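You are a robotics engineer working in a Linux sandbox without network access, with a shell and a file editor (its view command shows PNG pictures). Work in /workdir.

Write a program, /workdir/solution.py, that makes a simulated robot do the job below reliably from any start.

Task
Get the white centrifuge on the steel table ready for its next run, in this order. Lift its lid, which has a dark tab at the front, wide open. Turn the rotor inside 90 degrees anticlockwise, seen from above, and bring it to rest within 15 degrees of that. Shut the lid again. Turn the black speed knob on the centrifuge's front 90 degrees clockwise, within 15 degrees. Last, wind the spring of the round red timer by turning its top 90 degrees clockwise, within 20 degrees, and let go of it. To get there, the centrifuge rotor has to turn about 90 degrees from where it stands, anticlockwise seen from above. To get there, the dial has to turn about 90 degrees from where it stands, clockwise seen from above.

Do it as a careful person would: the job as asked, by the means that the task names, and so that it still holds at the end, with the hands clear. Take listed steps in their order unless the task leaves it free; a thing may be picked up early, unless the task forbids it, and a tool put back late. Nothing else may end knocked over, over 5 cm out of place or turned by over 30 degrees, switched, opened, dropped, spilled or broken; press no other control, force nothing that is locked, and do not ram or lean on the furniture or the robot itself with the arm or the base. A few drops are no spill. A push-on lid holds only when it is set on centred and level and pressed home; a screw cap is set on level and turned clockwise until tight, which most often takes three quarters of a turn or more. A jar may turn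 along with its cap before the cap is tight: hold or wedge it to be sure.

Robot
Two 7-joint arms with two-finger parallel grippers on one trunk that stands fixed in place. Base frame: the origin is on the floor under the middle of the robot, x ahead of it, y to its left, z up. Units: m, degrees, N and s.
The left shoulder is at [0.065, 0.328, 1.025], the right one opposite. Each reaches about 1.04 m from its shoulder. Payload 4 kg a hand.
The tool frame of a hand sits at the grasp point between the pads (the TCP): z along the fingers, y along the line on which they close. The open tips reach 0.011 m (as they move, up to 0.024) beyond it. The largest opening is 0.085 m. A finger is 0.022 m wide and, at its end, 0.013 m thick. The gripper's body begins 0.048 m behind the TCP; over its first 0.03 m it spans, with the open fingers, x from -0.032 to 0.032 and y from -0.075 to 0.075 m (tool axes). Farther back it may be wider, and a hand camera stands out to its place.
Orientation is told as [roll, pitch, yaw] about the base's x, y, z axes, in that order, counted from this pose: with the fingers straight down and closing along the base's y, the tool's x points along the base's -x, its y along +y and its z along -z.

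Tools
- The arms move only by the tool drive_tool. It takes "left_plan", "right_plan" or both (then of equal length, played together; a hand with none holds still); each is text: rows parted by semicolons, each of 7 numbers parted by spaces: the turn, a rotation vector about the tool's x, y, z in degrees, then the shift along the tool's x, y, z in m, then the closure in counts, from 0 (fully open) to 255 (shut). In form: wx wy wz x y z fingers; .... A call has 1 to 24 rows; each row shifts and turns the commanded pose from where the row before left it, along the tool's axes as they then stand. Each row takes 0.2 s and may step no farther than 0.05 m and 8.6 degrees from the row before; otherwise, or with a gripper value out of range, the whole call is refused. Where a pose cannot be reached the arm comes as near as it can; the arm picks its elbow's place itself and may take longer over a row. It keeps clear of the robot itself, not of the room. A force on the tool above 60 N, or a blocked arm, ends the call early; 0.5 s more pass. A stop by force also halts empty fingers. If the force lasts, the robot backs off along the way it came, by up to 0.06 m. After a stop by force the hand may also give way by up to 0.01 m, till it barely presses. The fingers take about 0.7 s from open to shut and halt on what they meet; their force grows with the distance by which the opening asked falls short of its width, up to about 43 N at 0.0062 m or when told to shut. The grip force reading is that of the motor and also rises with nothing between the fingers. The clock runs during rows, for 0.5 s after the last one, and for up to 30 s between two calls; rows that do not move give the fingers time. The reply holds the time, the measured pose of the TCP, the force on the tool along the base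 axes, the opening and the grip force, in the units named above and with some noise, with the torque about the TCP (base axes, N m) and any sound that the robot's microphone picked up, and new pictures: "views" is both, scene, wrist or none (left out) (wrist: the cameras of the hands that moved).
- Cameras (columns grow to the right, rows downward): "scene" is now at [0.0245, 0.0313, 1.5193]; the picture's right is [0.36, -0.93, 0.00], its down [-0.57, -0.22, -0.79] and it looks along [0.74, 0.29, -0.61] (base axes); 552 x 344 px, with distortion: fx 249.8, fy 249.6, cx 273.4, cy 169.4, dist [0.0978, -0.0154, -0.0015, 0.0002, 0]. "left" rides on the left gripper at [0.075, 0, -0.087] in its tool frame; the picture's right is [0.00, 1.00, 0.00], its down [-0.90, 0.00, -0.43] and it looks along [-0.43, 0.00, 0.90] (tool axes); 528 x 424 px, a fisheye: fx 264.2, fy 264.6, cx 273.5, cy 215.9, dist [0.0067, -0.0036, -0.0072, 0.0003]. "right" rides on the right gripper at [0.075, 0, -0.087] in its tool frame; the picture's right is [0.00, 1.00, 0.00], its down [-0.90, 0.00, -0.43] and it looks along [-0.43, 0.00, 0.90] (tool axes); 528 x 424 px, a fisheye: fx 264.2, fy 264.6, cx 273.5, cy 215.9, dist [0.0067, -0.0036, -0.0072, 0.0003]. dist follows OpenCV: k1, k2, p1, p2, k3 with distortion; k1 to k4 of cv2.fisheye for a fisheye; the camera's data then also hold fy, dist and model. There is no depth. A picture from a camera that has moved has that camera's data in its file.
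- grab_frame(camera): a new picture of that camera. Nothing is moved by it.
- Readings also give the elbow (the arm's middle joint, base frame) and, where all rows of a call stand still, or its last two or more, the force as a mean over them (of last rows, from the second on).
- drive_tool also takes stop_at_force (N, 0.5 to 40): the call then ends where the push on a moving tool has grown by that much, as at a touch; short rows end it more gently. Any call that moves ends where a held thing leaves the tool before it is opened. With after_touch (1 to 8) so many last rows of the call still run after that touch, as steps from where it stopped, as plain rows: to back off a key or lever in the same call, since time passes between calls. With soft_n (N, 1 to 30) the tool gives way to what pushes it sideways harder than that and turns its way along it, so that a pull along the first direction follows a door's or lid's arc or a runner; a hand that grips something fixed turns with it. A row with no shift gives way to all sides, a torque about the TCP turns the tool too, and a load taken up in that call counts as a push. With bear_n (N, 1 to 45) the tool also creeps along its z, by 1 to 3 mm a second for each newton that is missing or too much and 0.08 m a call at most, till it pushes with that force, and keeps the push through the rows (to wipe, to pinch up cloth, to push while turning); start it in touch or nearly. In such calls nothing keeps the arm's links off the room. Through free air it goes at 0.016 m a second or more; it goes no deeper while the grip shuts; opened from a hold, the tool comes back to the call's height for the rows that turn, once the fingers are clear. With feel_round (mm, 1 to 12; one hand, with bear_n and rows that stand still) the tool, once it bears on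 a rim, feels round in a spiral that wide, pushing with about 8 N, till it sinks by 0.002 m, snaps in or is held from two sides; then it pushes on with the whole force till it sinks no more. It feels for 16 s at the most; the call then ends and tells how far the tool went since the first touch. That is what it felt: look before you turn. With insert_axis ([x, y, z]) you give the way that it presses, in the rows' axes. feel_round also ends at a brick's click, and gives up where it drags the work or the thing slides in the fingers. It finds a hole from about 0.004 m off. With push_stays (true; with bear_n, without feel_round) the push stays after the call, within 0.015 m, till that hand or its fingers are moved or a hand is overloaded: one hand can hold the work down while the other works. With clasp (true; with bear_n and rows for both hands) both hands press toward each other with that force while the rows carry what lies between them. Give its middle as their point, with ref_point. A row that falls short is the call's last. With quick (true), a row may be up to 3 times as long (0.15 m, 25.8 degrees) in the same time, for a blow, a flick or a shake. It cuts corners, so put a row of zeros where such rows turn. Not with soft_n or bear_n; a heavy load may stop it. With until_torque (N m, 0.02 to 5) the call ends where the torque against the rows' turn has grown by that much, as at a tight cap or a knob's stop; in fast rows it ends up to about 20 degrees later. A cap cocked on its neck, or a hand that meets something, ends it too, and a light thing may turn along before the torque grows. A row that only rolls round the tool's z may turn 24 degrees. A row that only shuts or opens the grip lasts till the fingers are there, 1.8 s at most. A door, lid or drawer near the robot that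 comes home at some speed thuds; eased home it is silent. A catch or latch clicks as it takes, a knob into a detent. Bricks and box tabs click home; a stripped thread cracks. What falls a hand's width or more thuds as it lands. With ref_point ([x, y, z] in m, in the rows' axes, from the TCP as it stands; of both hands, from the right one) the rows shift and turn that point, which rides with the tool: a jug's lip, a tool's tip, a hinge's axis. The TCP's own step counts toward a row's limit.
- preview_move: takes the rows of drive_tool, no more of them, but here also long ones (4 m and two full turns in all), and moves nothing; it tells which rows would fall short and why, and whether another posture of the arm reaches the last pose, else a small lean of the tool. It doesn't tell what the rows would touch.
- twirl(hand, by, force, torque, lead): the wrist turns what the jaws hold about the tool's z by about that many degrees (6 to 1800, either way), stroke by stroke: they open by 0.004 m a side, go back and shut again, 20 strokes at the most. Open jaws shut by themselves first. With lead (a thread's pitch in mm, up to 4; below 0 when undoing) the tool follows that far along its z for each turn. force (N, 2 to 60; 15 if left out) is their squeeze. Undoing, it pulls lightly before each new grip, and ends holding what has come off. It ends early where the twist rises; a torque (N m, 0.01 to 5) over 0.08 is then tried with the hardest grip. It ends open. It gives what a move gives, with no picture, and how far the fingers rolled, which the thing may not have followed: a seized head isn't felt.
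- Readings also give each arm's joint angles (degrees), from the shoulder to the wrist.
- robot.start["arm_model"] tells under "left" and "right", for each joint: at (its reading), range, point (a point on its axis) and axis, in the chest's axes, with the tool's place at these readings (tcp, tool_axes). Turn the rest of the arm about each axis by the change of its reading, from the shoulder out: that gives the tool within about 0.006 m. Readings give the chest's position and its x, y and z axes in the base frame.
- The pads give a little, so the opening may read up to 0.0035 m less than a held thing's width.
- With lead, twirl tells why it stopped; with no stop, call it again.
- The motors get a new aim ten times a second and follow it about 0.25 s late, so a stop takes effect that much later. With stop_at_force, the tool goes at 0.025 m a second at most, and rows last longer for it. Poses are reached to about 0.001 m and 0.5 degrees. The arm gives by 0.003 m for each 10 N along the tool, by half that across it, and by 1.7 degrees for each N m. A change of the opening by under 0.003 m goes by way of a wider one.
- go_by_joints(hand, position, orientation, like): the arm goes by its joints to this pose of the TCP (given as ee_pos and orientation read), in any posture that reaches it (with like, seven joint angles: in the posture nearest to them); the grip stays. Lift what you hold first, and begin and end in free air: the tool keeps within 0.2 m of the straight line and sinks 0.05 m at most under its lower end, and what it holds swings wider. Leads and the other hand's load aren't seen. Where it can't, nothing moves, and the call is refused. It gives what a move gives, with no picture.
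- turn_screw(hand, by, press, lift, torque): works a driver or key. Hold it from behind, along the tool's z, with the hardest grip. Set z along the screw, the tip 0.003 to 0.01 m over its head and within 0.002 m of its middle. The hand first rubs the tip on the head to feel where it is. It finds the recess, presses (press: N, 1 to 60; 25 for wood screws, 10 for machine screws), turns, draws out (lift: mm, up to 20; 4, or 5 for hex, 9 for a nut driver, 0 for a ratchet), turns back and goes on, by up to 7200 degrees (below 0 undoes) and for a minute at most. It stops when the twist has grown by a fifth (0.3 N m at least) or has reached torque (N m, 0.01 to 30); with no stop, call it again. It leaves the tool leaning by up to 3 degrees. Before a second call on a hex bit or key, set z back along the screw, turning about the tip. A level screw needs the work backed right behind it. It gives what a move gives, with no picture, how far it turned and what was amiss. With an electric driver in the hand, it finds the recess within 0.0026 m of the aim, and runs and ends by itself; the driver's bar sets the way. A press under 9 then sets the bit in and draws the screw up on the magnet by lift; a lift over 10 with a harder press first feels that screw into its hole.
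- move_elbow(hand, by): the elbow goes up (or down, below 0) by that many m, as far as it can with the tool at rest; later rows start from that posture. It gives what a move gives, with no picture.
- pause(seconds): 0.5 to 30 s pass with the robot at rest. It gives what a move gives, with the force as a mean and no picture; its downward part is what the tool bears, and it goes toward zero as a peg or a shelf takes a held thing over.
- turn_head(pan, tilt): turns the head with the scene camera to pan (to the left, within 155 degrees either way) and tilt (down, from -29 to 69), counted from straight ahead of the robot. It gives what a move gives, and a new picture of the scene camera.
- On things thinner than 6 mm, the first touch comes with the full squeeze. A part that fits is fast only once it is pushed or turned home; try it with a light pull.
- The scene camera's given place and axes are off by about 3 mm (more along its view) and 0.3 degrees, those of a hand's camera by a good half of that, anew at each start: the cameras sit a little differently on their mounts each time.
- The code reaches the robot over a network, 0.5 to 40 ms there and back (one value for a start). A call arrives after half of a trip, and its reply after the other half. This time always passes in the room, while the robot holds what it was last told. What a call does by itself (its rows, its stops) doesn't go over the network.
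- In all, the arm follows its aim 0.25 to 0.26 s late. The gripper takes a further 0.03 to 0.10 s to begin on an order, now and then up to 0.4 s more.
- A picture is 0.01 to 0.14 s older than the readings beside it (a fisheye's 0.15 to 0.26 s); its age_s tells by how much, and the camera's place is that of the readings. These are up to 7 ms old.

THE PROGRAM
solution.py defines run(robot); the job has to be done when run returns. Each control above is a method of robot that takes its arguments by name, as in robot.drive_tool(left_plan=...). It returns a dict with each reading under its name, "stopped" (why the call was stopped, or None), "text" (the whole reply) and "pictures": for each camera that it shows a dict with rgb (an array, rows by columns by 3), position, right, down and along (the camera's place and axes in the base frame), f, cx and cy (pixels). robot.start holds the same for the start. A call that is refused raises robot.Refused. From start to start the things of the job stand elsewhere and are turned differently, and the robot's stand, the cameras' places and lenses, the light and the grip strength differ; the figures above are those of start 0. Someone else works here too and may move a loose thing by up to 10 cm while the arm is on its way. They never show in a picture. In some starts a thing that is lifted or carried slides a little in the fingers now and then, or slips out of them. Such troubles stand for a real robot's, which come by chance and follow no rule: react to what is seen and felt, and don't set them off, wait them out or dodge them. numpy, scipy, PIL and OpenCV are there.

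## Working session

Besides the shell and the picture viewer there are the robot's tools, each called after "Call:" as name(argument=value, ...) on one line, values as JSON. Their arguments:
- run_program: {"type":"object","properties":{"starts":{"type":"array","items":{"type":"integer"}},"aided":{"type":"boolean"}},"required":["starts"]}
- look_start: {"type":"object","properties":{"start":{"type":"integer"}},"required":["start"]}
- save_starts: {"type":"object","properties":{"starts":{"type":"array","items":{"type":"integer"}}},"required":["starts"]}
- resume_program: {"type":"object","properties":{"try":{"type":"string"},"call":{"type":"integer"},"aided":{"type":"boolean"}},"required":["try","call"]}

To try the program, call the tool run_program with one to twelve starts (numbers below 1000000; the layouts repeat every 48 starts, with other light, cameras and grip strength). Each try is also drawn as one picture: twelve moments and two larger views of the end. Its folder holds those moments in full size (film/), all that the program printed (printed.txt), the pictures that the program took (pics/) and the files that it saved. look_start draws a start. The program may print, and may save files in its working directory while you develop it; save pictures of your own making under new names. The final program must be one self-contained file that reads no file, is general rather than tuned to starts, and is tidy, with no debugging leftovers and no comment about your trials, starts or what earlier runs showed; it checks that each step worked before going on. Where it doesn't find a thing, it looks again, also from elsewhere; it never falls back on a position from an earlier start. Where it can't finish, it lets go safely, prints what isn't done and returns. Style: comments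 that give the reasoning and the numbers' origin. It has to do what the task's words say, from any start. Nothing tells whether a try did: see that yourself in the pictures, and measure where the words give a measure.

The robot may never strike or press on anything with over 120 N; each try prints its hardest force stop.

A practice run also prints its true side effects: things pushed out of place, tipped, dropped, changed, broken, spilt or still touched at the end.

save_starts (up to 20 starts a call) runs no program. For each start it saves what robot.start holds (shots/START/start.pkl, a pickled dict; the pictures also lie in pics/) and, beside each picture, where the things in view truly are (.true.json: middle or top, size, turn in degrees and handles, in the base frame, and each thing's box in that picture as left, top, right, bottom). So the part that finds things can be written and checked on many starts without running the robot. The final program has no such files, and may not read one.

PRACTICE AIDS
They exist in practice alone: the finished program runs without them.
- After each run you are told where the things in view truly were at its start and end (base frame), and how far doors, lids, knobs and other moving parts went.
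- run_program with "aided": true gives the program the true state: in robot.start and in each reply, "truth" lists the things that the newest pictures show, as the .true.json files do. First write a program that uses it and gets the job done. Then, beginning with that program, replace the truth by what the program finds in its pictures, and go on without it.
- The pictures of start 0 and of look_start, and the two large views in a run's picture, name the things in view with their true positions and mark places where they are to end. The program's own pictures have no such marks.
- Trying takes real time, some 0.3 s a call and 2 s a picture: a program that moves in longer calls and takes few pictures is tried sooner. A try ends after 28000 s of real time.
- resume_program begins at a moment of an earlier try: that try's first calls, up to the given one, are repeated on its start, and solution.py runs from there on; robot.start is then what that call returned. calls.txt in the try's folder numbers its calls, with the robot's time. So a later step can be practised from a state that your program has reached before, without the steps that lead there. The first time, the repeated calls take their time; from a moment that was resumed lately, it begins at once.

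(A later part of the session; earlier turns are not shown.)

```bash
cd /workdir; ls; ls dev runs; grep PROBE runs/014_start22/printed.txt; wc -l dev/*.py
```

```text
dev
pics
runs
shots
solution.py
start0
dev:
cam.py
dbg.py
dry.py
e1.py
e2.py
e3.py
e4.py
lib0.py
mk.sh
mock.py
mont.py
old_room.py
p1_geom.py
p2_model.py
p3_arm.py
p4_move.py
truth.py

runs:
003_start19
004_start10
005_start29
006_start29
007_start29
008_start29
009_start17
010_start22
011_start17
012_start1
013_start1
014_start22
PROBE front z0.187 False [ -70.  -143.3  186.9] [-0.4  0.  -0.8]
PROBE front z0.183 False [ -70.6 -143.3  183.4] [-0.2 -0.3  0.7]
PROBE front z0.178 False [ -69.9 -143.   177.6] [-1.6 -0.1 -0.2]
PROBE front z0.172 False [ -69.6 -143.1  172.8] [-0.1  0.4 -0.1]
PROBE front z0.166 False [ -69.9 -143.   166.4] [0.  0.6 0.1]
PROBE front z0.158 False [ -70.  -143.2  157.7] [-0.3 -1.1  1.2]
PROBE front z0.1 False [ -69.6 -143.4   99.9] [0.5 1.3 0. ]
PROBE tab front False [  -0.3 -157.1  171.1] [ 0.3 -0.5 -0.1]
PROBE tab top False [   0.5 -155.4  185.7] [ 0.4  0.3 -0.4]
PROBE lid top False [  -0.  -100.3  190.3] [0.2 0.1 0.6]
PROBE knob face False [  31.  -159.2   32.3] [0.1 0.9 0.9]
PROBE table False [ -40.6 -200.4    0.1] [-0.5 -0.2  0.6]
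   19 dev/cam.py
   34 dev/dbg.py
    4 dev/dry.py
   18 dev/e1.py
   13 dev/e2.py
   23 dev/e3.py
   25 dev/e4.py
   66 dev/lib0.py
   31 dev/mock.py
   10 dev/mont.py
   86 dev/old_room.py
   63 dev/p1_geom.py
   99 dev/p2_model.py
   57 dev/p3_arm.py
  228 dev/p4_move.py
   16 dev/truth.py
  792 total
```

```bash
cd /workdir/dev; cat p1_geom.py p2_model.py p3_arm.py
```

```text
import itertools

import cv2
import numpy as np
from scipy import ndimage, optimize
from scipy.spatial.transform import Rotation

X, Y, Z = np.eye(3)


class Trouble(Exception):
    """A step that cannot be carried on as planned."""


# ---------------------------------------------------------------- geometry

TOOL_DOWN = np.diag([-1.0, 1.0, -1.0])  # the tool's axes at orientation [0, 0, 0]


def unit(v):
    v = np.asarray(v, float)
    return v / np.linalg.norm(v, axis=-1, keepdims=True)


def pose(axes=np.eye(3), place=(0, 0, 0)):
    m = np.eye(4)
    m[:3, :3], m[:3, 3] = axes, place
    return m


def shift(by):
    return pose(place=by)


def turn(axis, degrees, through=(0, 0, 0)):
    """The turn about an axis through a point, as a 4 x 4 matrix."""
    r = Rotation.from_rotvec(unit(axis) * np.radians(degrees)).as_matrix()
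    return pose(r, np.asarray(through) - r @ np.asarray(through, float))


def apply(m, points):
    return np.asarray(points, float) @ m[:3, :3].T + m[:3, 3]


def tool_pose(place, fingers, camera_side):
    """The tool with its z along `fingers` and its x (the camera's side) toward `camera_side`."""
    z = unit(fingers)
    x = unit(camera_side - z * (z @ camera_side))
    return pose(np.column_stack([x, np.cross(z, x), z]), place)


def steps(a, b, metres, degrees):
    """Poses on the straight way from a (left out) to b, no farther apart than given."""
    w = Rotation.from_matrix(a[:3, :3].T @ b[:3, :3]).as_rotvec()
    d = b[:3, 3] - a[:3, 3]
    n = max(1, int(np.ceil(max(np.linalg.norm(d) / metres, np.degrees(np.linalg.norm(w)) / degrees) - 1e-6)))
    return [pose(a[:3, :3] @ Rotation.from_rotvec(w * k / n).as_matrix(), a[:3, 3] + d * k / n)
            for k in range(1, n + 1)]


def wrap(angle, period=360.0):
    return (angle + period / 2) % period - period / 2


# ---------------------------------------------------------------- sizes
# The centrifuge's frame: origin on the table under its middle, x to the right of someone who
# faces it, y toward its back, z up. The sizes are those of the machine and of the timer, measured
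# in close hand-camera pictures.

BODY = np.array([0.120, 0.143, 0.164])   # half width, half depth, height of the rim
LID_TOP = 0.188
HINGE = np.array([0.0, 0.137, 0.164])
LID_OPEN = 100.0                         # the hinge's stop, degrees
TAB_LOW, TAB_HIGH = np.array([-0.034, -0.159, 0.168]), np.array([0.034, -0.143, 0.174])
KNOB = np.array([0.030, -0.158, 0.032])  # the middle of the knob's face
KNOB_RADIUS = 0.0115
TIMER_RADIUS, TIMER_TOP = 0.033, 0.062

# Room to keep out of, as boxes in that frame: the table, the wall behind it, and the part of the
# bench that the balance (case, then keypad) and the glassware beyond it take up.
KEEP_OUT = [([-0.25, -0.30, -0.90], [1.60, 0.35, 0.00]), ([-3.00, 0.31, -0.90], [3.00, 1.00, 2.00]),
            ([0.435, -0.06, 0.00], [0.68, 0.21, 0.32]), ([0.44, -0.16, 0.00], [0.665, -0.06, 0.085]),
            ([0.73, -0.25, 0.00], [1.60, 0.31, 0.20])]

# The robot's own fixed parts in the base frame: cross beam, mast, head, the arms' feet.
TRUNK = [([-0.10, -0.47, 0.00], [0.17, 0.47, 0.75]), ([-0.10, -0.04, 0.00], [-0.02, 0.04, 1.50]),
         ([-0.12, -0.10, 1.47], [0.06, 0.10, 1.63]),
         ([0.01, 0.28, 0.00], [0.11, 0.38, 1.08]), ([0.01, -0.38, 0.00], [0.11, -0.28, 1.08])]

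OPEN = 0.085


def lid_turn(degrees):
    return turn(X, -degrees, HINGE)


def tip_reach(width):
    """How far the finger tips reach beyond the TCP: they swing on 57 mm links, 11 mm when open
    and 24 mm when shut."""
    return 0.024 - 0.057 + np.sqrt(0.057 ** 2 - (width / 2 - 0.006) ** 2)


def box_skin(low, high, spacing):
    grid = [np.linspace(a, b, int(np.ceil((b - a) / spacing)) + 1) for a, b in zip(low, high)]
    points = np.stack(np.meshgrid(*grid), axis=-1).reshape(-1, 3)
    return points[(np.isclose(points, low) | np.isclose(points, high)).any(axis=1)]


def hand_skin(width, spacing):
    """Points on the hand in the tool frame, from its data and from pictures of it."""
    tip, half = tip_reach(width), width / 2
    finger = np.vstack([box_skin([-0.011, half, tip - 0.038], [0.011, half + 0.013, tip], spacing),
                        box_skin([-0.016, half, tip - 0.060], [0.016, min(half + 0.038, 0.075), tip - 0.036],
                                 spacing)])
    rest = [([-0.016, -0.075, -0.097], [0.016, 0.075, -0.034]),   # knuckles: wide at any opening
            ([-0.032, -0.043, -0.105], [0.032, 0.043, -0.048]),   # palm
            ([-0.055, -0.020, -0.123], [-0.030, 0.020, -0.086]),  # cable box
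            ([0.055, -0.022, -0.125], [0.098, 0.022, -0.085]),    # camera
            ([0.030, -0.048, -0.176], [0.085, 0.048, -0.137])]    # housing behind the camera
    collar = [(0.039 * np.cos(a), 0.039 * np.sin(a), z) for a in np.arange(0, 2 * np.pi, spacing / 0.039)
              for z in (-0.105, -0.125, -0.145)]
    return np.vstack([finger, finger * [1, -1, 1], collar] + [box_skin(*b, spacing) for b in rest])


def box_gap(points, low, high):
    """Distance from a box; below zero inside it."""
    d = np.abs(points - np.add(low, high) / 2) - np.subtract(high, low) / 2
    a, b, c = d[..., 0], d[..., 1], d[..., 2]
    outside = np.sqrt(np.maximum(a, 0) ** 2 + np.maximum(b, 0) ** 2 + np.maximum(c, 0) ** 2)
    return outside + np.minimum(np.maximum(np.maximum(a, b), c), 0)


class Bench:
    """What is known of the bench: the centrifuge's frame, its lid's angle and the timer's place."""

    def __init__(self, frame):
        self.frame = frame
        self.lid = 0.0
        self.timer = None  # base frame

    def local(self, points):
        return apply(np.linalg.inv(self.frame), points)

    def gap(self, points, lid=None, without=()):
        """Distance of base-frame points from everything but the parts named in `without`."""
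        p = self.local(points)
        gaps = [box_gap(p, *box) for box in KEEP_OUT]
        if "body" not in without:
            gaps.append(box_gap(p, BODY * [-1, -1, 0], BODY))
        if "knob" not in without:
            gaps.append(box_gap(p, KNOB - [KNOB_RADIUS, 0, KNOB_RADIUS], KNOB + [KNOB_RADIUS, 0.02, KNOB_RADIUS]))
        on_lid = apply(lid_turn(-(self.lid if lid is None else lid)), p)
        if "lid" not in without:
            gaps.append(box_gap(on_lid, BODY * [-1, -1, 1], [BODY[0], BODY[1], LID_TOP]))
        if "tab" not in without:
            gaps.append(box_gap(on_lid, TAB_LOW, TAB_HIGH))
        if self.timer is not None and "timer" not in without:
            d = p - self.local(self.timer)
            out, up = np.hypot(d[..., 0], d[..., 1]) - TIMER_RADIUS, p[..., 2] - TIMER_TOP
            gaps.append(np.hypot(np.maximum(out, 0), np.maximum(up, 0)) + np.minimum(np.maximum(out, up), 0))
        return np.min(gaps, axis=0)


# ---------------------------------------------------------------- the arms

class Arm:
    """Kinematics of one arm in the base frame, for many joint vectors (radians) at once."""

    def __init__(self, start, side):
        model = start["arm_model"][side]
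        chest = pose(np.array(start["chest axes"]).T, start["chest position"])
        self.at = np.radians(model["at"])
        self.low, self.high = np.radians(model["range"]).T
        self.points = apply(chest, model["point"])
        self.axes = unit(model["axis"]) @ chest[:3, :3].T
        axes = Rotation.from_matrix(np.array(model["tool_axes"]).T).as_matrix()
        self.tool = chest @ pose(axes, model["tcp"])
        self.cross = np.array([np.cross(np.eye(3), a) for a in self.axes])
        self.shoulder = self.points[1]

    def chain(self, q):
        """The joints' points and axes, and the tool's pose."""
        n = len(q)
        r, t = np.tile(np.eye(3), (n, 1, 1)), np.zeros((n, 3))
        points, axes = np.empty((n, 7, 3)), np.empty((n, 7, 3))
        for j, k in enumerate(self.cross):
            points[:, j], axes[:, j] = r @ self.points[j] + t, r @ self.axes[j]
            a = (q[:, j] - self.at[j])[:, None, None]
            r = r @ (np.eye(3) + np.sin(a) * k + (1 - np.cos(a)) * (k @ k))
            t = points[:, j] - r @ self.points[j]
        tool = np.tile(np.eye(4), (n, 1, 1))
        tool[:, :3, :3], tool[:, :3, 3] = r @ self.tool[:3, :3], r @ self.tool[:3, 3] + t
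        return points, axes, tool

    def solve(self, q, target, rounds, spare=np.radians(6)):
        """Damped least squares from q to the target poses. Gives the joints and whether they arrive."""
        for k in range(rounds + 1):
            points, axes, tool = self.chain(q)
            twist = Rotation.from_matrix(target[..., :3, :3] @ tool[:, :3, :3].transpose(0, 2, 1),
                                         ).as_rotvec()
            error = np.hstack([target[..., :3, 3] - tool[:, :3, 3], 0.3 * twist])
            if k == rounds:
                return q, np.linalg.norm(error, axis=1) < 0.002
            jt = np.concatenate([np.cross(axes, tool[:, None, :3, 3] - points), 0.3 * axes], axis=2)
            step = (jt @ np.linalg.solve(jt.transpose(0, 2, 1) @ jt + 2e-4 * np.eye(6), error[..., None]))[..., 0]
            step *= np.minimum(1, 0.5 / (np.abs(step).max(axis=1, keepdims=True) + 1e-9))
            q = np.clip(q + step, self.low + spare, self.high - spare)

    def links(self, points, tool):
        """Balls (centres, radii) over the arm from the middle of the upper arm to the flange."""
        elbow, wrist = points[:, 3], points[:, 5]
        flange = tool[:, :3, 3] - 0.16 * tool[:, :3, 2]
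        balls = [(self.shoulder + (elbow - self.shoulder) * s, r) for s, r in
                 ((0.3, 0.06), (0.5, 0.052), (0.7, 0.058), (0.85, 0.066), (1.0, 0.072))]
        balls += [(elbow + (wrist - elbow) * s, r) for s, r in
                  ((0.2, 0.064), (0.4, 0.052), (0.6, 0.048), (0.8, 0.054), (1.0, 0.058))]
        balls += [(wrist + (flange - wrist) * s, r) for s, r in ((0.33, 0.054), (0.66, 0.046), (1.0, 0.044))]
        return np.stack([b[0] for b in balls], axis=1), np.array([b[1] for b in balls])
```

```bash
cd /workdir/dev; cat p4_move.py dbg.py mk.sh mock.py dry.py truth.py cam.py mont.py
```

```text
def find_route(start, goal, free, low, high, rng):
    """Corners of a joint-space path on which free(q) holds (RRT-Connect, then shortened), or None."""
    def line(a, b):
        return np.linspace(a, b, int(np.abs(b - a).max() / 0.04) + 2)

    def grow(tree, toward):
        near = int(np.argmin(np.linalg.norm(np.array([node[-1] for node in tree]) - toward, axis=1)))
        way = line(tree[near][-1], toward)
        ok = free(way)
        reached = len(way) - 1 if ok.all() else int(np.argmin(ok)) // 2
        if reached:
            tree.append(tree[near] + [way[reached]])
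        return reached > 0, ok.all()

    if free(line(start, goal)).all():
        return [start, goal]
    trees = [[start]], [[goal]]
    for k in range(400):
        a, b = trees[k % 2], trees[1 - k % 2]
        sample = start + (goal - start) * rng.uniform() + rng.normal(0, 0.3 + k / 200, 7)
        if grow(a, np.clip(sample, low, high))[0] and grow(b, a[-1][-1])[1]:
            break
    else:
        return None
    path = np.array(trees[0][-1] + trees[1][-1][-2::-1])
    for _ in range(30):
        along = np.r_[0, np.cumsum(np.linalg.norm(np.diff(path, axis=0), axis=1))]
        s, t = np.sort(rng.uniform(0, along[-1], 2))
        a, b = (np.array([np.interp(v, along, joint) for joint in path.T]) for v in (s, t))
        if free(line(a, b)).all():
            path = np.vstack([path[along < s], a, b, path[along > t]])
    corners = [0]
    while corners[-1] < len(path) - 1:
        i = corners[-1]
        corners.append(next(j for j in range(len(path) - 1, i, -1)
                            if j == i + 1 or free(line(path[i], path[j])).all()))
    return list(path[corners])


class Hand:
    """One arm with its gripper and camera. Poses are in the base frame."""

    def __init__(self, rig, side):
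        self.rig, self.side = rig, side
        self.arm = Arm(rig.robot.start, side)
        self.aim = self.pose()  # the commanded pose, from which the rows count
        self.width = OPEN

    def read(self, name):
        return np.array(self.rig.reply[f"{self.side}_{name}"], float)

    def joints(self):
        return np.radians(self.read("joint angles"))

    def pose(self):
        return pose(Rotation.from_euler("xyz", self.read("orientation"), degrees=True).as_matrix() @ TOOL_DOWN,
                    self.read("ee_pos"))

    def other(self):
        return next(h for h in self.rig.hands if h is not self)

    def balls(self, q):
        """Balls over the links and, generously, over the hand."""
        points, _, tool = self.arm.chain(q)
        centres, radii = self.arm.links(points, tool)
        hand = np.array([[0, 0, -0.03], [0.03, 0, -0.11]]) @ tool[:, :3, :3].transpose(0, 2, 1) + tool[:, None, :3, 3]
        return np.concatenate([centres, hand], axis=1), np.r_[radii, 0.08, 0.08], tool

    def gaps(self, q, lid=None):
        """For each joint vector: the room that the links have, and the tool's pose."""
        centres, radii, tool = self.balls(q)
        room = (self.rig.bench.gap(centres[:, :-2], lid) - radii[:-2]).min(axis=1)
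        for box in TRUNK:
            room = np.minimum(room, (box_gap(centres[:, 2:], *box) - radii[2:]).min(axis=1))
        theirs, their_radii, _ = self.other().balls(self.other().joints()[None])
        apart = np.linalg.norm(centres[:, :, None] - theirs[0], axis=-1) - radii[:, None] - their_radii
        folded = np.linalg.norm(centres[:, -2:, None] - centres[:, None, :4], axis=-1) - radii[-2:, None] - radii[:4]
        return np.minimum(room, np.minimum(apart.min(axis=(1, 2)) - 0.03, folded.min(axis=(1, 2)))), tool

    def drive(self, targets, width=None, speed=0.12, spin=35.0, rest=0, **options):
        """Go through the poses on straight lines (m/s, degrees/s), then stand for `rest` rows.
        Gives True if it arrived, and False if a stop that `options` asked for ended it."""
        self.width = self.width if width is None else width
        fingers = int(round(255 * (1 - self.width / OPEN)))
        way = [self.aim]
        for target in [targets] if isinstance(targets, np.ndarray) else targets:
            way += steps(way[-1], target, 0.2 * speed, 0.2 * spin)
        way += way[-1:] * rest
        for i in range(0, len(way) - 1, 24):
            part, rows = way[i:i + 25], []
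            for a, b in zip(part, part[1:]):
                d = np.linalg.inv(a) @ b
                w = np.degrees(Rotation.from_matrix(d[:3, :3]).as_rotvec())
                rows.append("%.3f %.3f %.3f %.5f %.5f %.5f %d" % (*w, *d[:3, 3], fingers))
            reply = self.rig.call("drive_tool", views="none", **{self.side + "_plan": "; ".join(rows)}, **options)
            self.aim = part[-1]
            if reply["stopped"] or "out of reach" in reply["text"]:
                self.aim = self.pose()
                if reply["stopped"] and options and "passed its limit" not in reply["stopped"]:
                    return False
                raise Trouble(reply["stopped"] or f"the {self.side} arm fell short")
        return True

    def grip(self, width):
        self.drive(self.aim, width)

    def route(self, goal):
        """A joint path to the goal that keeps 25 mm of room, or as much as its ends have."""
        skin = hand_skin(self.width, 0.03)

        def room(q):
            links, tool = self.gaps(q)
            hand = self.rig.bench.gap(skin @ tool[:, :3, :3].transpose(0, 2, 1) + tool[:, None, :3, 3])
            return np.minimum(links, hand.min(axis=1))

        start = self.joints()
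        ends = room(np.array([start, goal]))
        if ends[1] < 0.005:
            return None

        def free(q):
            # The room asked for grows from what an end has to 25 mm within 0.3 rad of that end.
            need = [e - 0.003 + 0.08 * np.abs(q - end).max(axis=1) for e, end in zip(ends, (start, goal))]
            return room(q) > np.minimum(np.minimum(*need), 0.025)

        return find_route(start, goal, free, self.arm.low + 0.15, self.arm.high - 0.15, self.rig.rng)

    def follow(self, path):
        """Follow a joint path in hops so short that go_by_joints has no other way to take."""
        for a, b in zip(path, path[1:]):
            for q in np.linspace(a, b, int(np.abs(b - a).max() / np.radians(40)) + 2)[1:]:
                self.hop(q)

    def hop(self, q):
        target = self.arm.chain(q[None])[2][0]
        angles = Rotation.from_matrix(target[:3, :3] @ TOOL_DOWN).as_euler("xyz", degrees=True)
        try:
            reply = self.rig.call("go_by_joints", hand=self.side, position=target[:3, 3].tolist(),
                                  orientation=angles.tolist(), like=np.degrees(q).tolist())
        except self.rig.robot.Refused:
            self.drive(list(self.arm.chain(np.linspace(self.joints(), q, 9)[1:])[2]))
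            return
        self.aim = self.pose() if reply["stopped"] else target
        if reply["stopped"]:
            raise Trouble(reply["stopped"])

    def postures(self, way, lids):
        """Postures at the first pose from which the arm can follow the whole way, with their
        costs, cheapest first. Cheap are: room at the joints' ends and round the links, little
        joint motion on the way, and a short trip from where the arm is."""
        arm, now = self.arm, self.joints()
        seeds = np.vstack([now, now + self.rig.rng.normal(0, 0.5, (15, 7)),
                           self.rig.rng.uniform(arm.low, arm.high, (150, 7))])
        first, ok = arm.solve(np.clip(seeds, arm.low, arm.high), way[0], 20, np.radians(15))
        first = q = first[ok]
        spare, room, jump = np.full(len(q), np.inf), np.full(len(q), np.inf), np.zeros(len(q))
        for target, lid in zip(way, lids):
            if not len(q):
                return []
            before = q
            q, ok = arm.solve(q, target, 4)
            spare = np.minimum(spare, np.minimum(q - arm.low, arm.high - q).min(axis=1))
            room = np.minimum(room, self.gaps(q, lid)[0])
            jump = np.maximum(jump, np.abs(q - before).max(axis=1))
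            ok &= (room > 0.004) & (jump < 0.8)
            first, q, spare, room, jump = first[ok], q[ok], spare[ok], room[ok], jump[ok]
        cost = (6 * np.maximum(0.45 - spare, 0) + 25 * np.maximum(0.06 - room, 0) + 1.5 * jump
                + 0.25 * np.linalg.norm(first - now, axis=1))
        return [(cost[i], first[i]) for i in np.argsort(cost)]


class Option:
    """One way to do a step: the poses that the tool goes through (base frame), the lid's angle at
    each, what it costs by itself, and whatever else the step wants to remember about it."""

    def __init__(self, poses, cost, lids=None, **details):
        self.way, self.lids, self.cost = [poses[0]], [lids[0] if lids else None], cost
        for k, target in enumerate(poses[1:], 1):
            more = steps(self.way[-1], target, 0.06, 15.0)
            self.way += more
            self.lids += [lids[k] if lids else None] * len(more)
        self.__dict__.update(details)


class Rig:
    """The robot with its newest reply, its hands and what it knows of the bench."""

    def __init__(self, robot):
        self.robot, self.reply = robot, robot.start
        self.rng = np.random.default_rng(0)
        self.bench = None
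        self.hands = [Hand(self, "left"), Hand(self, "right")]

    def call(self, name, **arguments):
        reply = getattr(self.robot, name)(**arguments)
        self.reply = {**self.reply, **reply}
        return reply

    def choose(self, options, hands=None):
        """Plans (cost, hand, option, postures) for the options that an arm can follow, best first."""
        queue = []
        for option, hand in itertools.product(options, hands or self.hands):
            # The wrist lies 0.31 m behind the TCP, and can be 0.25 to 0.735 m from the shoulder.
            span = np.linalg.norm([m[:3, 3] - 0.31 * m[:3, 2] - hand.arm.shoulder for m in option.way], axis=1)
            if span.min() > 0.265 and span.max() < 0.722:
                strain = 20 * max(0.33 - span.min(), 0) + 20 * max(span.max() - 0.68, 0)
                queue.append((option.cost + strain, hand, option))
        plans = []
        for tried, (cost, hand, option) in enumerate(sorted(queue, key=lambda entry: entry[0])[:120]):
            if plans and (tried >= 24 or cost > min(plan[0] for plan in plans) - 0.5):
                break
            found = hand.postures(option.way, option.lids)
            if found:
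                plans.append((cost + found[0][0], hand, option, [q for _, q in found[:3]]))
        return sorted(plans, key=lambda plan: plan[0])

    def begin(self, options, what, hands=None):
        """Choose among the options and bring that hand to the first pose. Gives (hand, option)."""
        for _, hand, option, postures in self.choose(options, hands)[:4]:
            for goal in postures:
                path = hand.route(goal)
                if path:
                    hand.follow(path)
                    hand.drive(option.way[0])
                    return hand, option
        raise Trouble(f"no arm has a clear way to {what}")

import pickle,time,warnings
warnings.filterwarnings('ignore')
np.set_printoptions(suppress=True,linewidth=200,precision=4)
def _truth(r):
    return {t['name'].split()[-1]:round(t['now'],1) for t in r.get('truth',[]) if 'now' in t and t['name'] in ('centrifuge lid','centrifuge rotor','centrifuge speed knob','dial')}|{'timer':(t['centre'][:2],t['yaw'],t['tilt']) for t in r.get('truth',[]) if t['name']=='lab timer'}
_call=Rig.call
def call(self,name,**a):
    try: r=_call(self,name,**a)
    except self.robot.Refused as e:
        print('REFUSED',name,e);raise
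    self.n=getattr(self,'n',0)+1
    h=a.get('hand') or ('left' if 'left_plan' in a else 'right' if 'right_plan' in a else None)
    extra=[l for l in r['text'].split('\n') if not l.startswith(('left_','right_','left joints','right joints','time_s','chest','head','pictures','truth','stops so'))]
    if h and self.bench is not None:
        H=[x for x in self.hands if x.side==h][0];Ri=self.bench.frame[:3,:3].T
        dq='' if 'like' not in a else 'dq%d'%np.abs(np.array(a['like'])-H.read('joint angles')).max()
        print('#%d %s %s t%.0f'%(self.n,name[:2],h[0],r['time_s']),(self.bench.local(H.read('ee_pos'))*1e3).round(1),'F',(Ri@H.read('contact_force')).round(1),'M',(Ri@H.read('wrist_torque')).round(2),'w%.1f g%.0f'%(H.read('grip_width')*1e3,H.read('gripper_force')),H.read('joint angles').round().astype(int).tolist(),dq,*extra,_truth(r) or '')
    elif name!='grab_frame': print('#%d'%self.n,name,a,*extra,_truth(r) or '')
    else:
        p=r['pictures'][a['camera']]
        pickle.dump((p,None if self.bench is None else self.bench.frame,r.get('truth')),open('s%03d.pkl'%self.n,'wb'));print('#%d snap'%self.n,a['camera'],_truth(r) or '')
    return r
Rig.call=call
def true_bench(r):
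    Th={t['name']:t for t in r['truth']}
    l=Th['centrifuge lid'];y=np.array(l['pivot'])-np.array(l['handles'][0]);yaw=round((np.degrees(np.arctan2(y[1],y[0]))-90)/45)*45
    R=turn(Z,yaw)[:3,:3]
    b=Bench(pose(R,Th['centrifuge']['centre'][:2]+[0.9] if 'centrifuge' in Th else np.array(l['pivot'])-R@HINGE))
    if 'dial' in Th: b.timer=np.array(Th['dial']['centre'][:2]+[0.9])
    return b
def view(cam,at,up=(0,0,1)):
    a=unit(np.array(at)-cam);u=np.array(up,float);u=unit(u-a*(a@u));d=-u;r=np.cross(d,a)
    Rc=np.c_[r,d,a];Rt=np.c_[[0,1,0],[-0.9035,0,-0.4286],[-0.4286,0,0.9035]]
    R=Rc@Rt.T;return pose(R,np.array(cam)-R@[0.075,0,-0.087])
#!/bin/bash
cd /workdir/dev; cat p[0-9]*_*.py dbg.py $@ > ../solution.py
import sys,pickle,json,copy,numpy as np
sys.path.insert(0,'/workdir/dev')
from truth import load
from scipy.spatial.transform import Rotation
class Mock:
    class Refused(Exception): pass
    def __init__(s,i,ns):
        s.start,T=load(i);s.ns=ns;s.start['truth']=list(T.values())
        s.arm={h:ns['Arm'](s.start,h) for h in('left','right')};s.q={h:np.radians(s.start[h+'_joint angles']) for h in s.arm}
        s.cmd={h:s.arm[h].chain(s.q[h][None])[2][0] for h in s.arm};s.r={k:v for k,v in s.start.items() if k not in('truth','pictures')};s.t=0
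    def rep(s,text=''):
        r=dict(s.r);r['text']=text;r['time_s']=s.t
        for h in s.arm:
            M=s.arm[h].chain(s.q[h][None])[2][0]
            r[h+'_ee_pos']=M[:3,3];r[h+'_orientation']=Rotation.from_matrix(M[:3,:3]@np.diag([-1,1,-1])).as_euler('xyz',degrees=True);r[h+'_joint angles']=np.degrees(s.q[h])
        return r
    def go_by_joints(s,hand,position,orientation,like):
        s.q[hand]=np.radians(like);s.cmd[hand]=s.arm[hand].chain(s.q[hand][None])[2][0];s.t+=2.5;return s.rep()
    def drive_tool(s,left_plan=None,right_plan=None,**k):
        h='left' if left_plan else 'right';s.t+=0.5
        for row in (left_plan or right_plan).split(';'):
            v=np.array(row.split(),float);assert np.linalg.norm(v[3:6])<0.0501 and np.linalg.norm(v[:3])<8.61
            s.cmd[h]=s.cmd[h]@s.ns['pose'](Rotation.from_rotvec(np.radians(v[:3])).as_matrix(),v[3:6]);s.t+=0.2
            q,ok=s.arm[h].solve(s.q[h][None],s.cmd[h],8,0);s.q[h]=q[0]
            if not ok[0]: s.cmd[h]=s.arm[h].chain(q)[2][0];return s.rep('out of reach')
        return s.rep()
    def grab_frame(s,camera): return {**s.rep(),'pictures':{camera:s.start['pictures'][camera]}}
    def pause(s,seconds): return s.rep()
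    def turn_head(s,**k): return s.grab_frame('scene')
def sol(f='/workdir/solution.py'):
    ns={'__name__':'sol'};exec(compile(open(f).read(),f,'exec'),ns);return ns
import sys,os; sys.path.insert(0,'/workdir/dev');os.makedirs('/tmp/dry',exist_ok=True);os.chdir('/tmp/dry')
from mock import *
ns=sol()
for i in sys.argv[1:]: ns['run'](Mock(int(i),ns))
import pickle,json,numpy as np
def load(i):
    s=pickle.load(open(f'/workdir/shots/{i}/start.pkl','rb'))
    T={}
    for c in ['scene','left','right']:
        for t in json.load(open(f'/workdir/shots/{i}/pics/000_{c}.true.json'))['things']: T.setdefault(t['name'],t)
    return s,T
def frame(T):
    l=T['centrifuge lid']
    y=np.array(l['pivot'])-np.array(l['handles'][0]); yaw=np.degrees(np.arctan2(y[1],y[0]))-90
    if 'centrifuge' in T: yaw=T['centrifuge']['yaw']
    else: yaw=round(yaw/5)*5
    a=np.radians(yaw);R=np.array([[np.cos(a),-np.sin(a),0],[np.sin(a),np.cos(a),0],[0,0,1]])
    if 'centrifuge' in T: o=np.array(T['centrifuge']['centre']);o[2]=0.9
    else: o=np.array(l['pivot'])-R@[0,0.137,0.164]
    return R,o,yaw
import numpy as np,cv2,pickle
def project(p,P):
    P=np.asarray(P,float);d=P-p['position'];x=d@p['right'];y=d@p['down'];z=d@p['along'];k=p['dist']
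    if p['model']=='fisheye':
        r=np.hypot(x,y)+1e-12;t=np.arctan2(r,z);t2=t*t;s=t*(1+t2*(k[0]+t2*(k[1]+t2*(k[2]+t2*k[3]))))/r;u,v=x*s,y*s
    else:
        x=x/z;y=y/z;r2=x*x+y*y;s=1+r2*(k[0]+r2*(k[1]+r2*k[4]));u=x*s+2*k[2]*x*y+k[3]*(r2+2*x*x);v=y*s+k[2]*(r2+2*y*y)+2*k[3]*x*y
    return np.stack([p['cx']+p['f']*u,p['cy']+p['fy']*v],-1)
def ortho(p,C,o,u,v,ur,vr,res=0.00025):
    U,V=np.meshgrid(np.arange(ur[0],ur[1],res),np.arange(vr[1],vr[0],-res))
    P=np.array(o)+U[...,None]*np.array(u)+V[...,None]*np.array(v);P=P@C[:3,:3].T+C[:3,3]
    q=project(p,P).astype(np.float32);im=cv2.remap(p['rgb'][...,::-1].copy(),q[...,0],q[...,1],cv2.INTER_CUBIC)
    for a in np.arange(np.ceil(ur[0]/0.01)*0.01,ur[1],0.01):
        x=int(round((a-ur[0])/res));cv2.line(im,(x,0),(x,8),(0,255,255));
        if round(a*100)%2==0: cv2.putText(im,'%d'%round(a*1000),(x-10,20),0,0.35,(255,0,255))
    for a in np.arange(np.ceil(vr[0]/0.01)*0.01,vr[1],0.01):
        y=int(round((vr[1]-a)/res));cv2.line(im,(0,y),(8,y),(0,255,255));cv2.putText(im,'%d'%round(a*1000),(10,y+4),0,0.35,(255,0,255))
    return im
def L(f): return pickle.load(open(f,'rb'))
import sys,pickle,numpy as np,cv2
# usage: out scale cols files...
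out,sc,cols=sys.argv[1],float(sys.argv[2]),int(sys.argv[3]);ims=[]
for f in sys.argv[4:]:
    im=pickle.load(open(f,'rb'))[0]['rgb'][...,::-1] if f.endswith('pkl') else cv2.imread(f)
    im=cv2.resize(im,None,fx=sc,fy=sc,interpolation=cv2.INTER_CUBIC if sc>=1 else cv2.INTER_AREA);cv2.putText(im,f.split('/')[-1],(5,15),0,0.5,(0,255,255));ims.append(im)
h=max(i.shape[0] for i in ims);w=max(i.shape[1] for i in ims);R=-(-len(ims)//cols)
M=np.zeros((h*R,w*cols,3),np.uint8)
for k,i in enumerate(ims): M[h*(k//cols):h*(k//cols)+i.shape[0],w*(k%cols):w*(k%cols)+i.shape[1]]=i
cv2.imwrite(out,M)
```

```bash
cd /workdir/dev; cat e4.py e3.py; cat ../shots/0/pics/000_scene.true.json | head -c 5000; ls ../runs/014_start22
```

```text
def run(robot):
    rig=Rig(robot);b=rig.bench=true_bench(robot.start);C=b.frame;w=0.012
    def at(p,pitch,t):
        M=tool_pose([0,0,0],[0,np.cos(np.radians(pitch)),np.sin(np.radians(pitch))],unit([0,1,1]) if pitch<-60 else Z)
        M[:3,3]=np.array(p)-M[:3,:3]@[t,0,tip_reach(w)];return C@M
    H,o=rig.begin([Option([at([0,-0.22,0.18],-45,0.011),at([0,-0.16,0.08],-45,0.011),at([0,-0.1,0.2],-45,0.011)],0)],'lid',rig.hands[:1])
    H.grip(w)
    def probe(name,p,d,pitch,t,far=0.012):
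        p=np.array(p);d=np.array(d,float)
        H.drive(at(p-d*0.03,pitch,t),speed=0.08);H.drive(at(p-d*0.006,pitch,t),speed=0.05)
        ok=H.drive(at(p+d*far,pitch,t),speed=0.005,stop_at_force=2)
        rig.call('pause',seconds=0.6);F=C[:3,:3].T@H.read('contact_force')
        print('PROBE',name,ok,(b.local(apply(H.pose(),[t,0,tip_reach(w)]))*1e3).round(1),F.round(1))
        H.drive(at(p-d*0.03,pitch,t),speed=0.08)
    for z in (0.187,0.183,0.178,0.172,0.166,0.158,0.10): probe('front z%g'%z,[-0.07,-0.143,z],Y,-45,0.011)
    H.drive(at([0,-0.20,0.172],-45,0.011))
    probe('tab front',[0,-0.159,0.171],Y,-45,0.011)
    H.drive(at([0,-0.19,0.22],-45,0.011))
    probe('tab top',[0,-0.156,0.174],-Z,-70,-0.011+0.0)
    H.drive(at([0,-0.16,0.24],-60,-0.011))
    probe('lid top',[0,-0.10,0.188],-Z,-45,-0.011)
    H.drive(at([0,-0.22,0.24],-45,0.011));H.drive(at([0.03,-0.2,0.06],-45,0.011))
    probe('knob face',[0.03,-0.158,0.032],Y,-45,0.011)
    H.drive(at([-0.04,-0.2,0.06],-45,0.011))
    probe('table',[-0.04,-0.2,0.0],-Z,-45,-0.011)
def run(robot):
    rig=Rig(robot);b=rig.bench=true_bench(robot.start);C=b.frame
    H,o=rig.begin([Option([view(c,[0,0,1.15],up=u)],0) for c in ([0.3,0.55,1.3],[0.35,0.45,1.3],[0.2,0.65,1.3]) for u in ([0,0,1],[0,0,-1],[1,0,0],[-1,0,0])],'body',rig.hands[:1]);rig.call('grab_frame',camera='left')
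    def hook(th,under=0.0,back=0.0):
        pitch=np.interp(th,[0,50,100],[-25,0,10])
        tip=apply(lid_turn(th),[0,-0.150-back,0.168-under])
        M=tool_pose([0,0,0],[0,np.cos(np.radians(pitch)),np.sin(np.radians(pitch))],Z)
        M[:3,3]=tip-M[:3,:3]@[0.011,0,0.024];return C@M
    ths=list(range(0,101,10))
    H,o=rig.begin([Option([hook(0,0.01,0.06)]+[hook(t) for t in ths],0,[0]+ths)],'lid')
    snap=lambda:rig.call('grab_frame',camera=H.side)
    H.grip(0.025)
    H.drive(hook(0,0.01),speed=0.05)
    for th in (-1,0,1,2,4,8,14,20): H.drive(hook(th),speed=0.05,rest=3)
    H.drive(hook(20,0.02),speed=0.02,rest=5);snap()
    for th in (20,30,40,50,60): H.drive([hook(th-5),hook(th)],speed=0.05,rest=3)
    H.drive(hook(60,0.02),speed=0.02,rest=5);snap()
    for th in (70,80,85,90,95,98): H.drive([hook(th-5),hook(th)],speed=0.05,rest=3)
    H.drive(hook(98,0.1),speed=0.05);snap();H.grip(OPEN)
    H.drive(C@view([0,-0.2,0.42],[0,0.05,0.25]));snap()
    H.drive(C@view([0,-0.10,0.36],[0,0.0,0.12],up=(0,1,0)));snap()
    H.drive(C@view([0,-0.03,0.33],[0,0.0,0.12],up=(0,1,0)));snap()
    H.drive(C@view([0,-0.16,0.32],[0,0.0,0.12],up=(0,1,0)));snap()
{"time_s": 0.0, "things": [{"name": "centrifuge lid", "centre": [0.671, 0.176, 1.076], "handles": [[0.565, 0.07, 1.071]], "moves": "turns", "axis": [-0.71, 0.71, 0.0], "pivot": [0.77, 0.275, 1.064], "now": -0.0, "shut_open": [0.0, 100.0], "box": [254, 123, 364, 192]}, {"name": "centrifuge speed knob", "centre": [0.587, 0.05, 0.932], "handles": [[0.586, 0.049, 0.932]], "moves": "turns", "axis": [0.71, 0.71, 0.0], "pivot": [0.593, 0.056, 0.932], "now": 0.0, "shut_open": [0.0, 270.0], "box": [328, 209, 337, 218]}, {"name": "dial", "centre": [0.572, -0.039, 0.948], "moves": "turns", "axis": [0.0, 0.0, -1.0], "pivot": [0.572, -0.039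, 0.939], "now": 0.0, "shut_open": [0.0, 355.0], "box": [352, 213, 376, 234]}, {"name": "centrifuge", "centre": [0.673, 0.178, 0.98], "size": [0.24, 0.286, 0.16], "yaw": -45.0, "tilt": 0, "foot_top_z": [0.9, 1.06], "box": [254, 143, 360, 229]}, {"name": "lab timer", "centre": [0.572, -0.039, 0.917], "size": [0.062, 0.062, 0.034], "yaw": 169.0, "tilt": 0, "foot_top_z": [0.9, 0.934], "box": [350, 224, 374, 242]}]}calls.txt
film
film.png
pics
printed.txt
solution.py
```

```bash
cd /workdir/dev; python3 mont.py /tmp/m.png 1 3 ../runs/004_start10/{a,b,c,d,e,f}.pkl ../runs/013_start1/s0{41,43,45}.pkl
```

```text
(no output)
```

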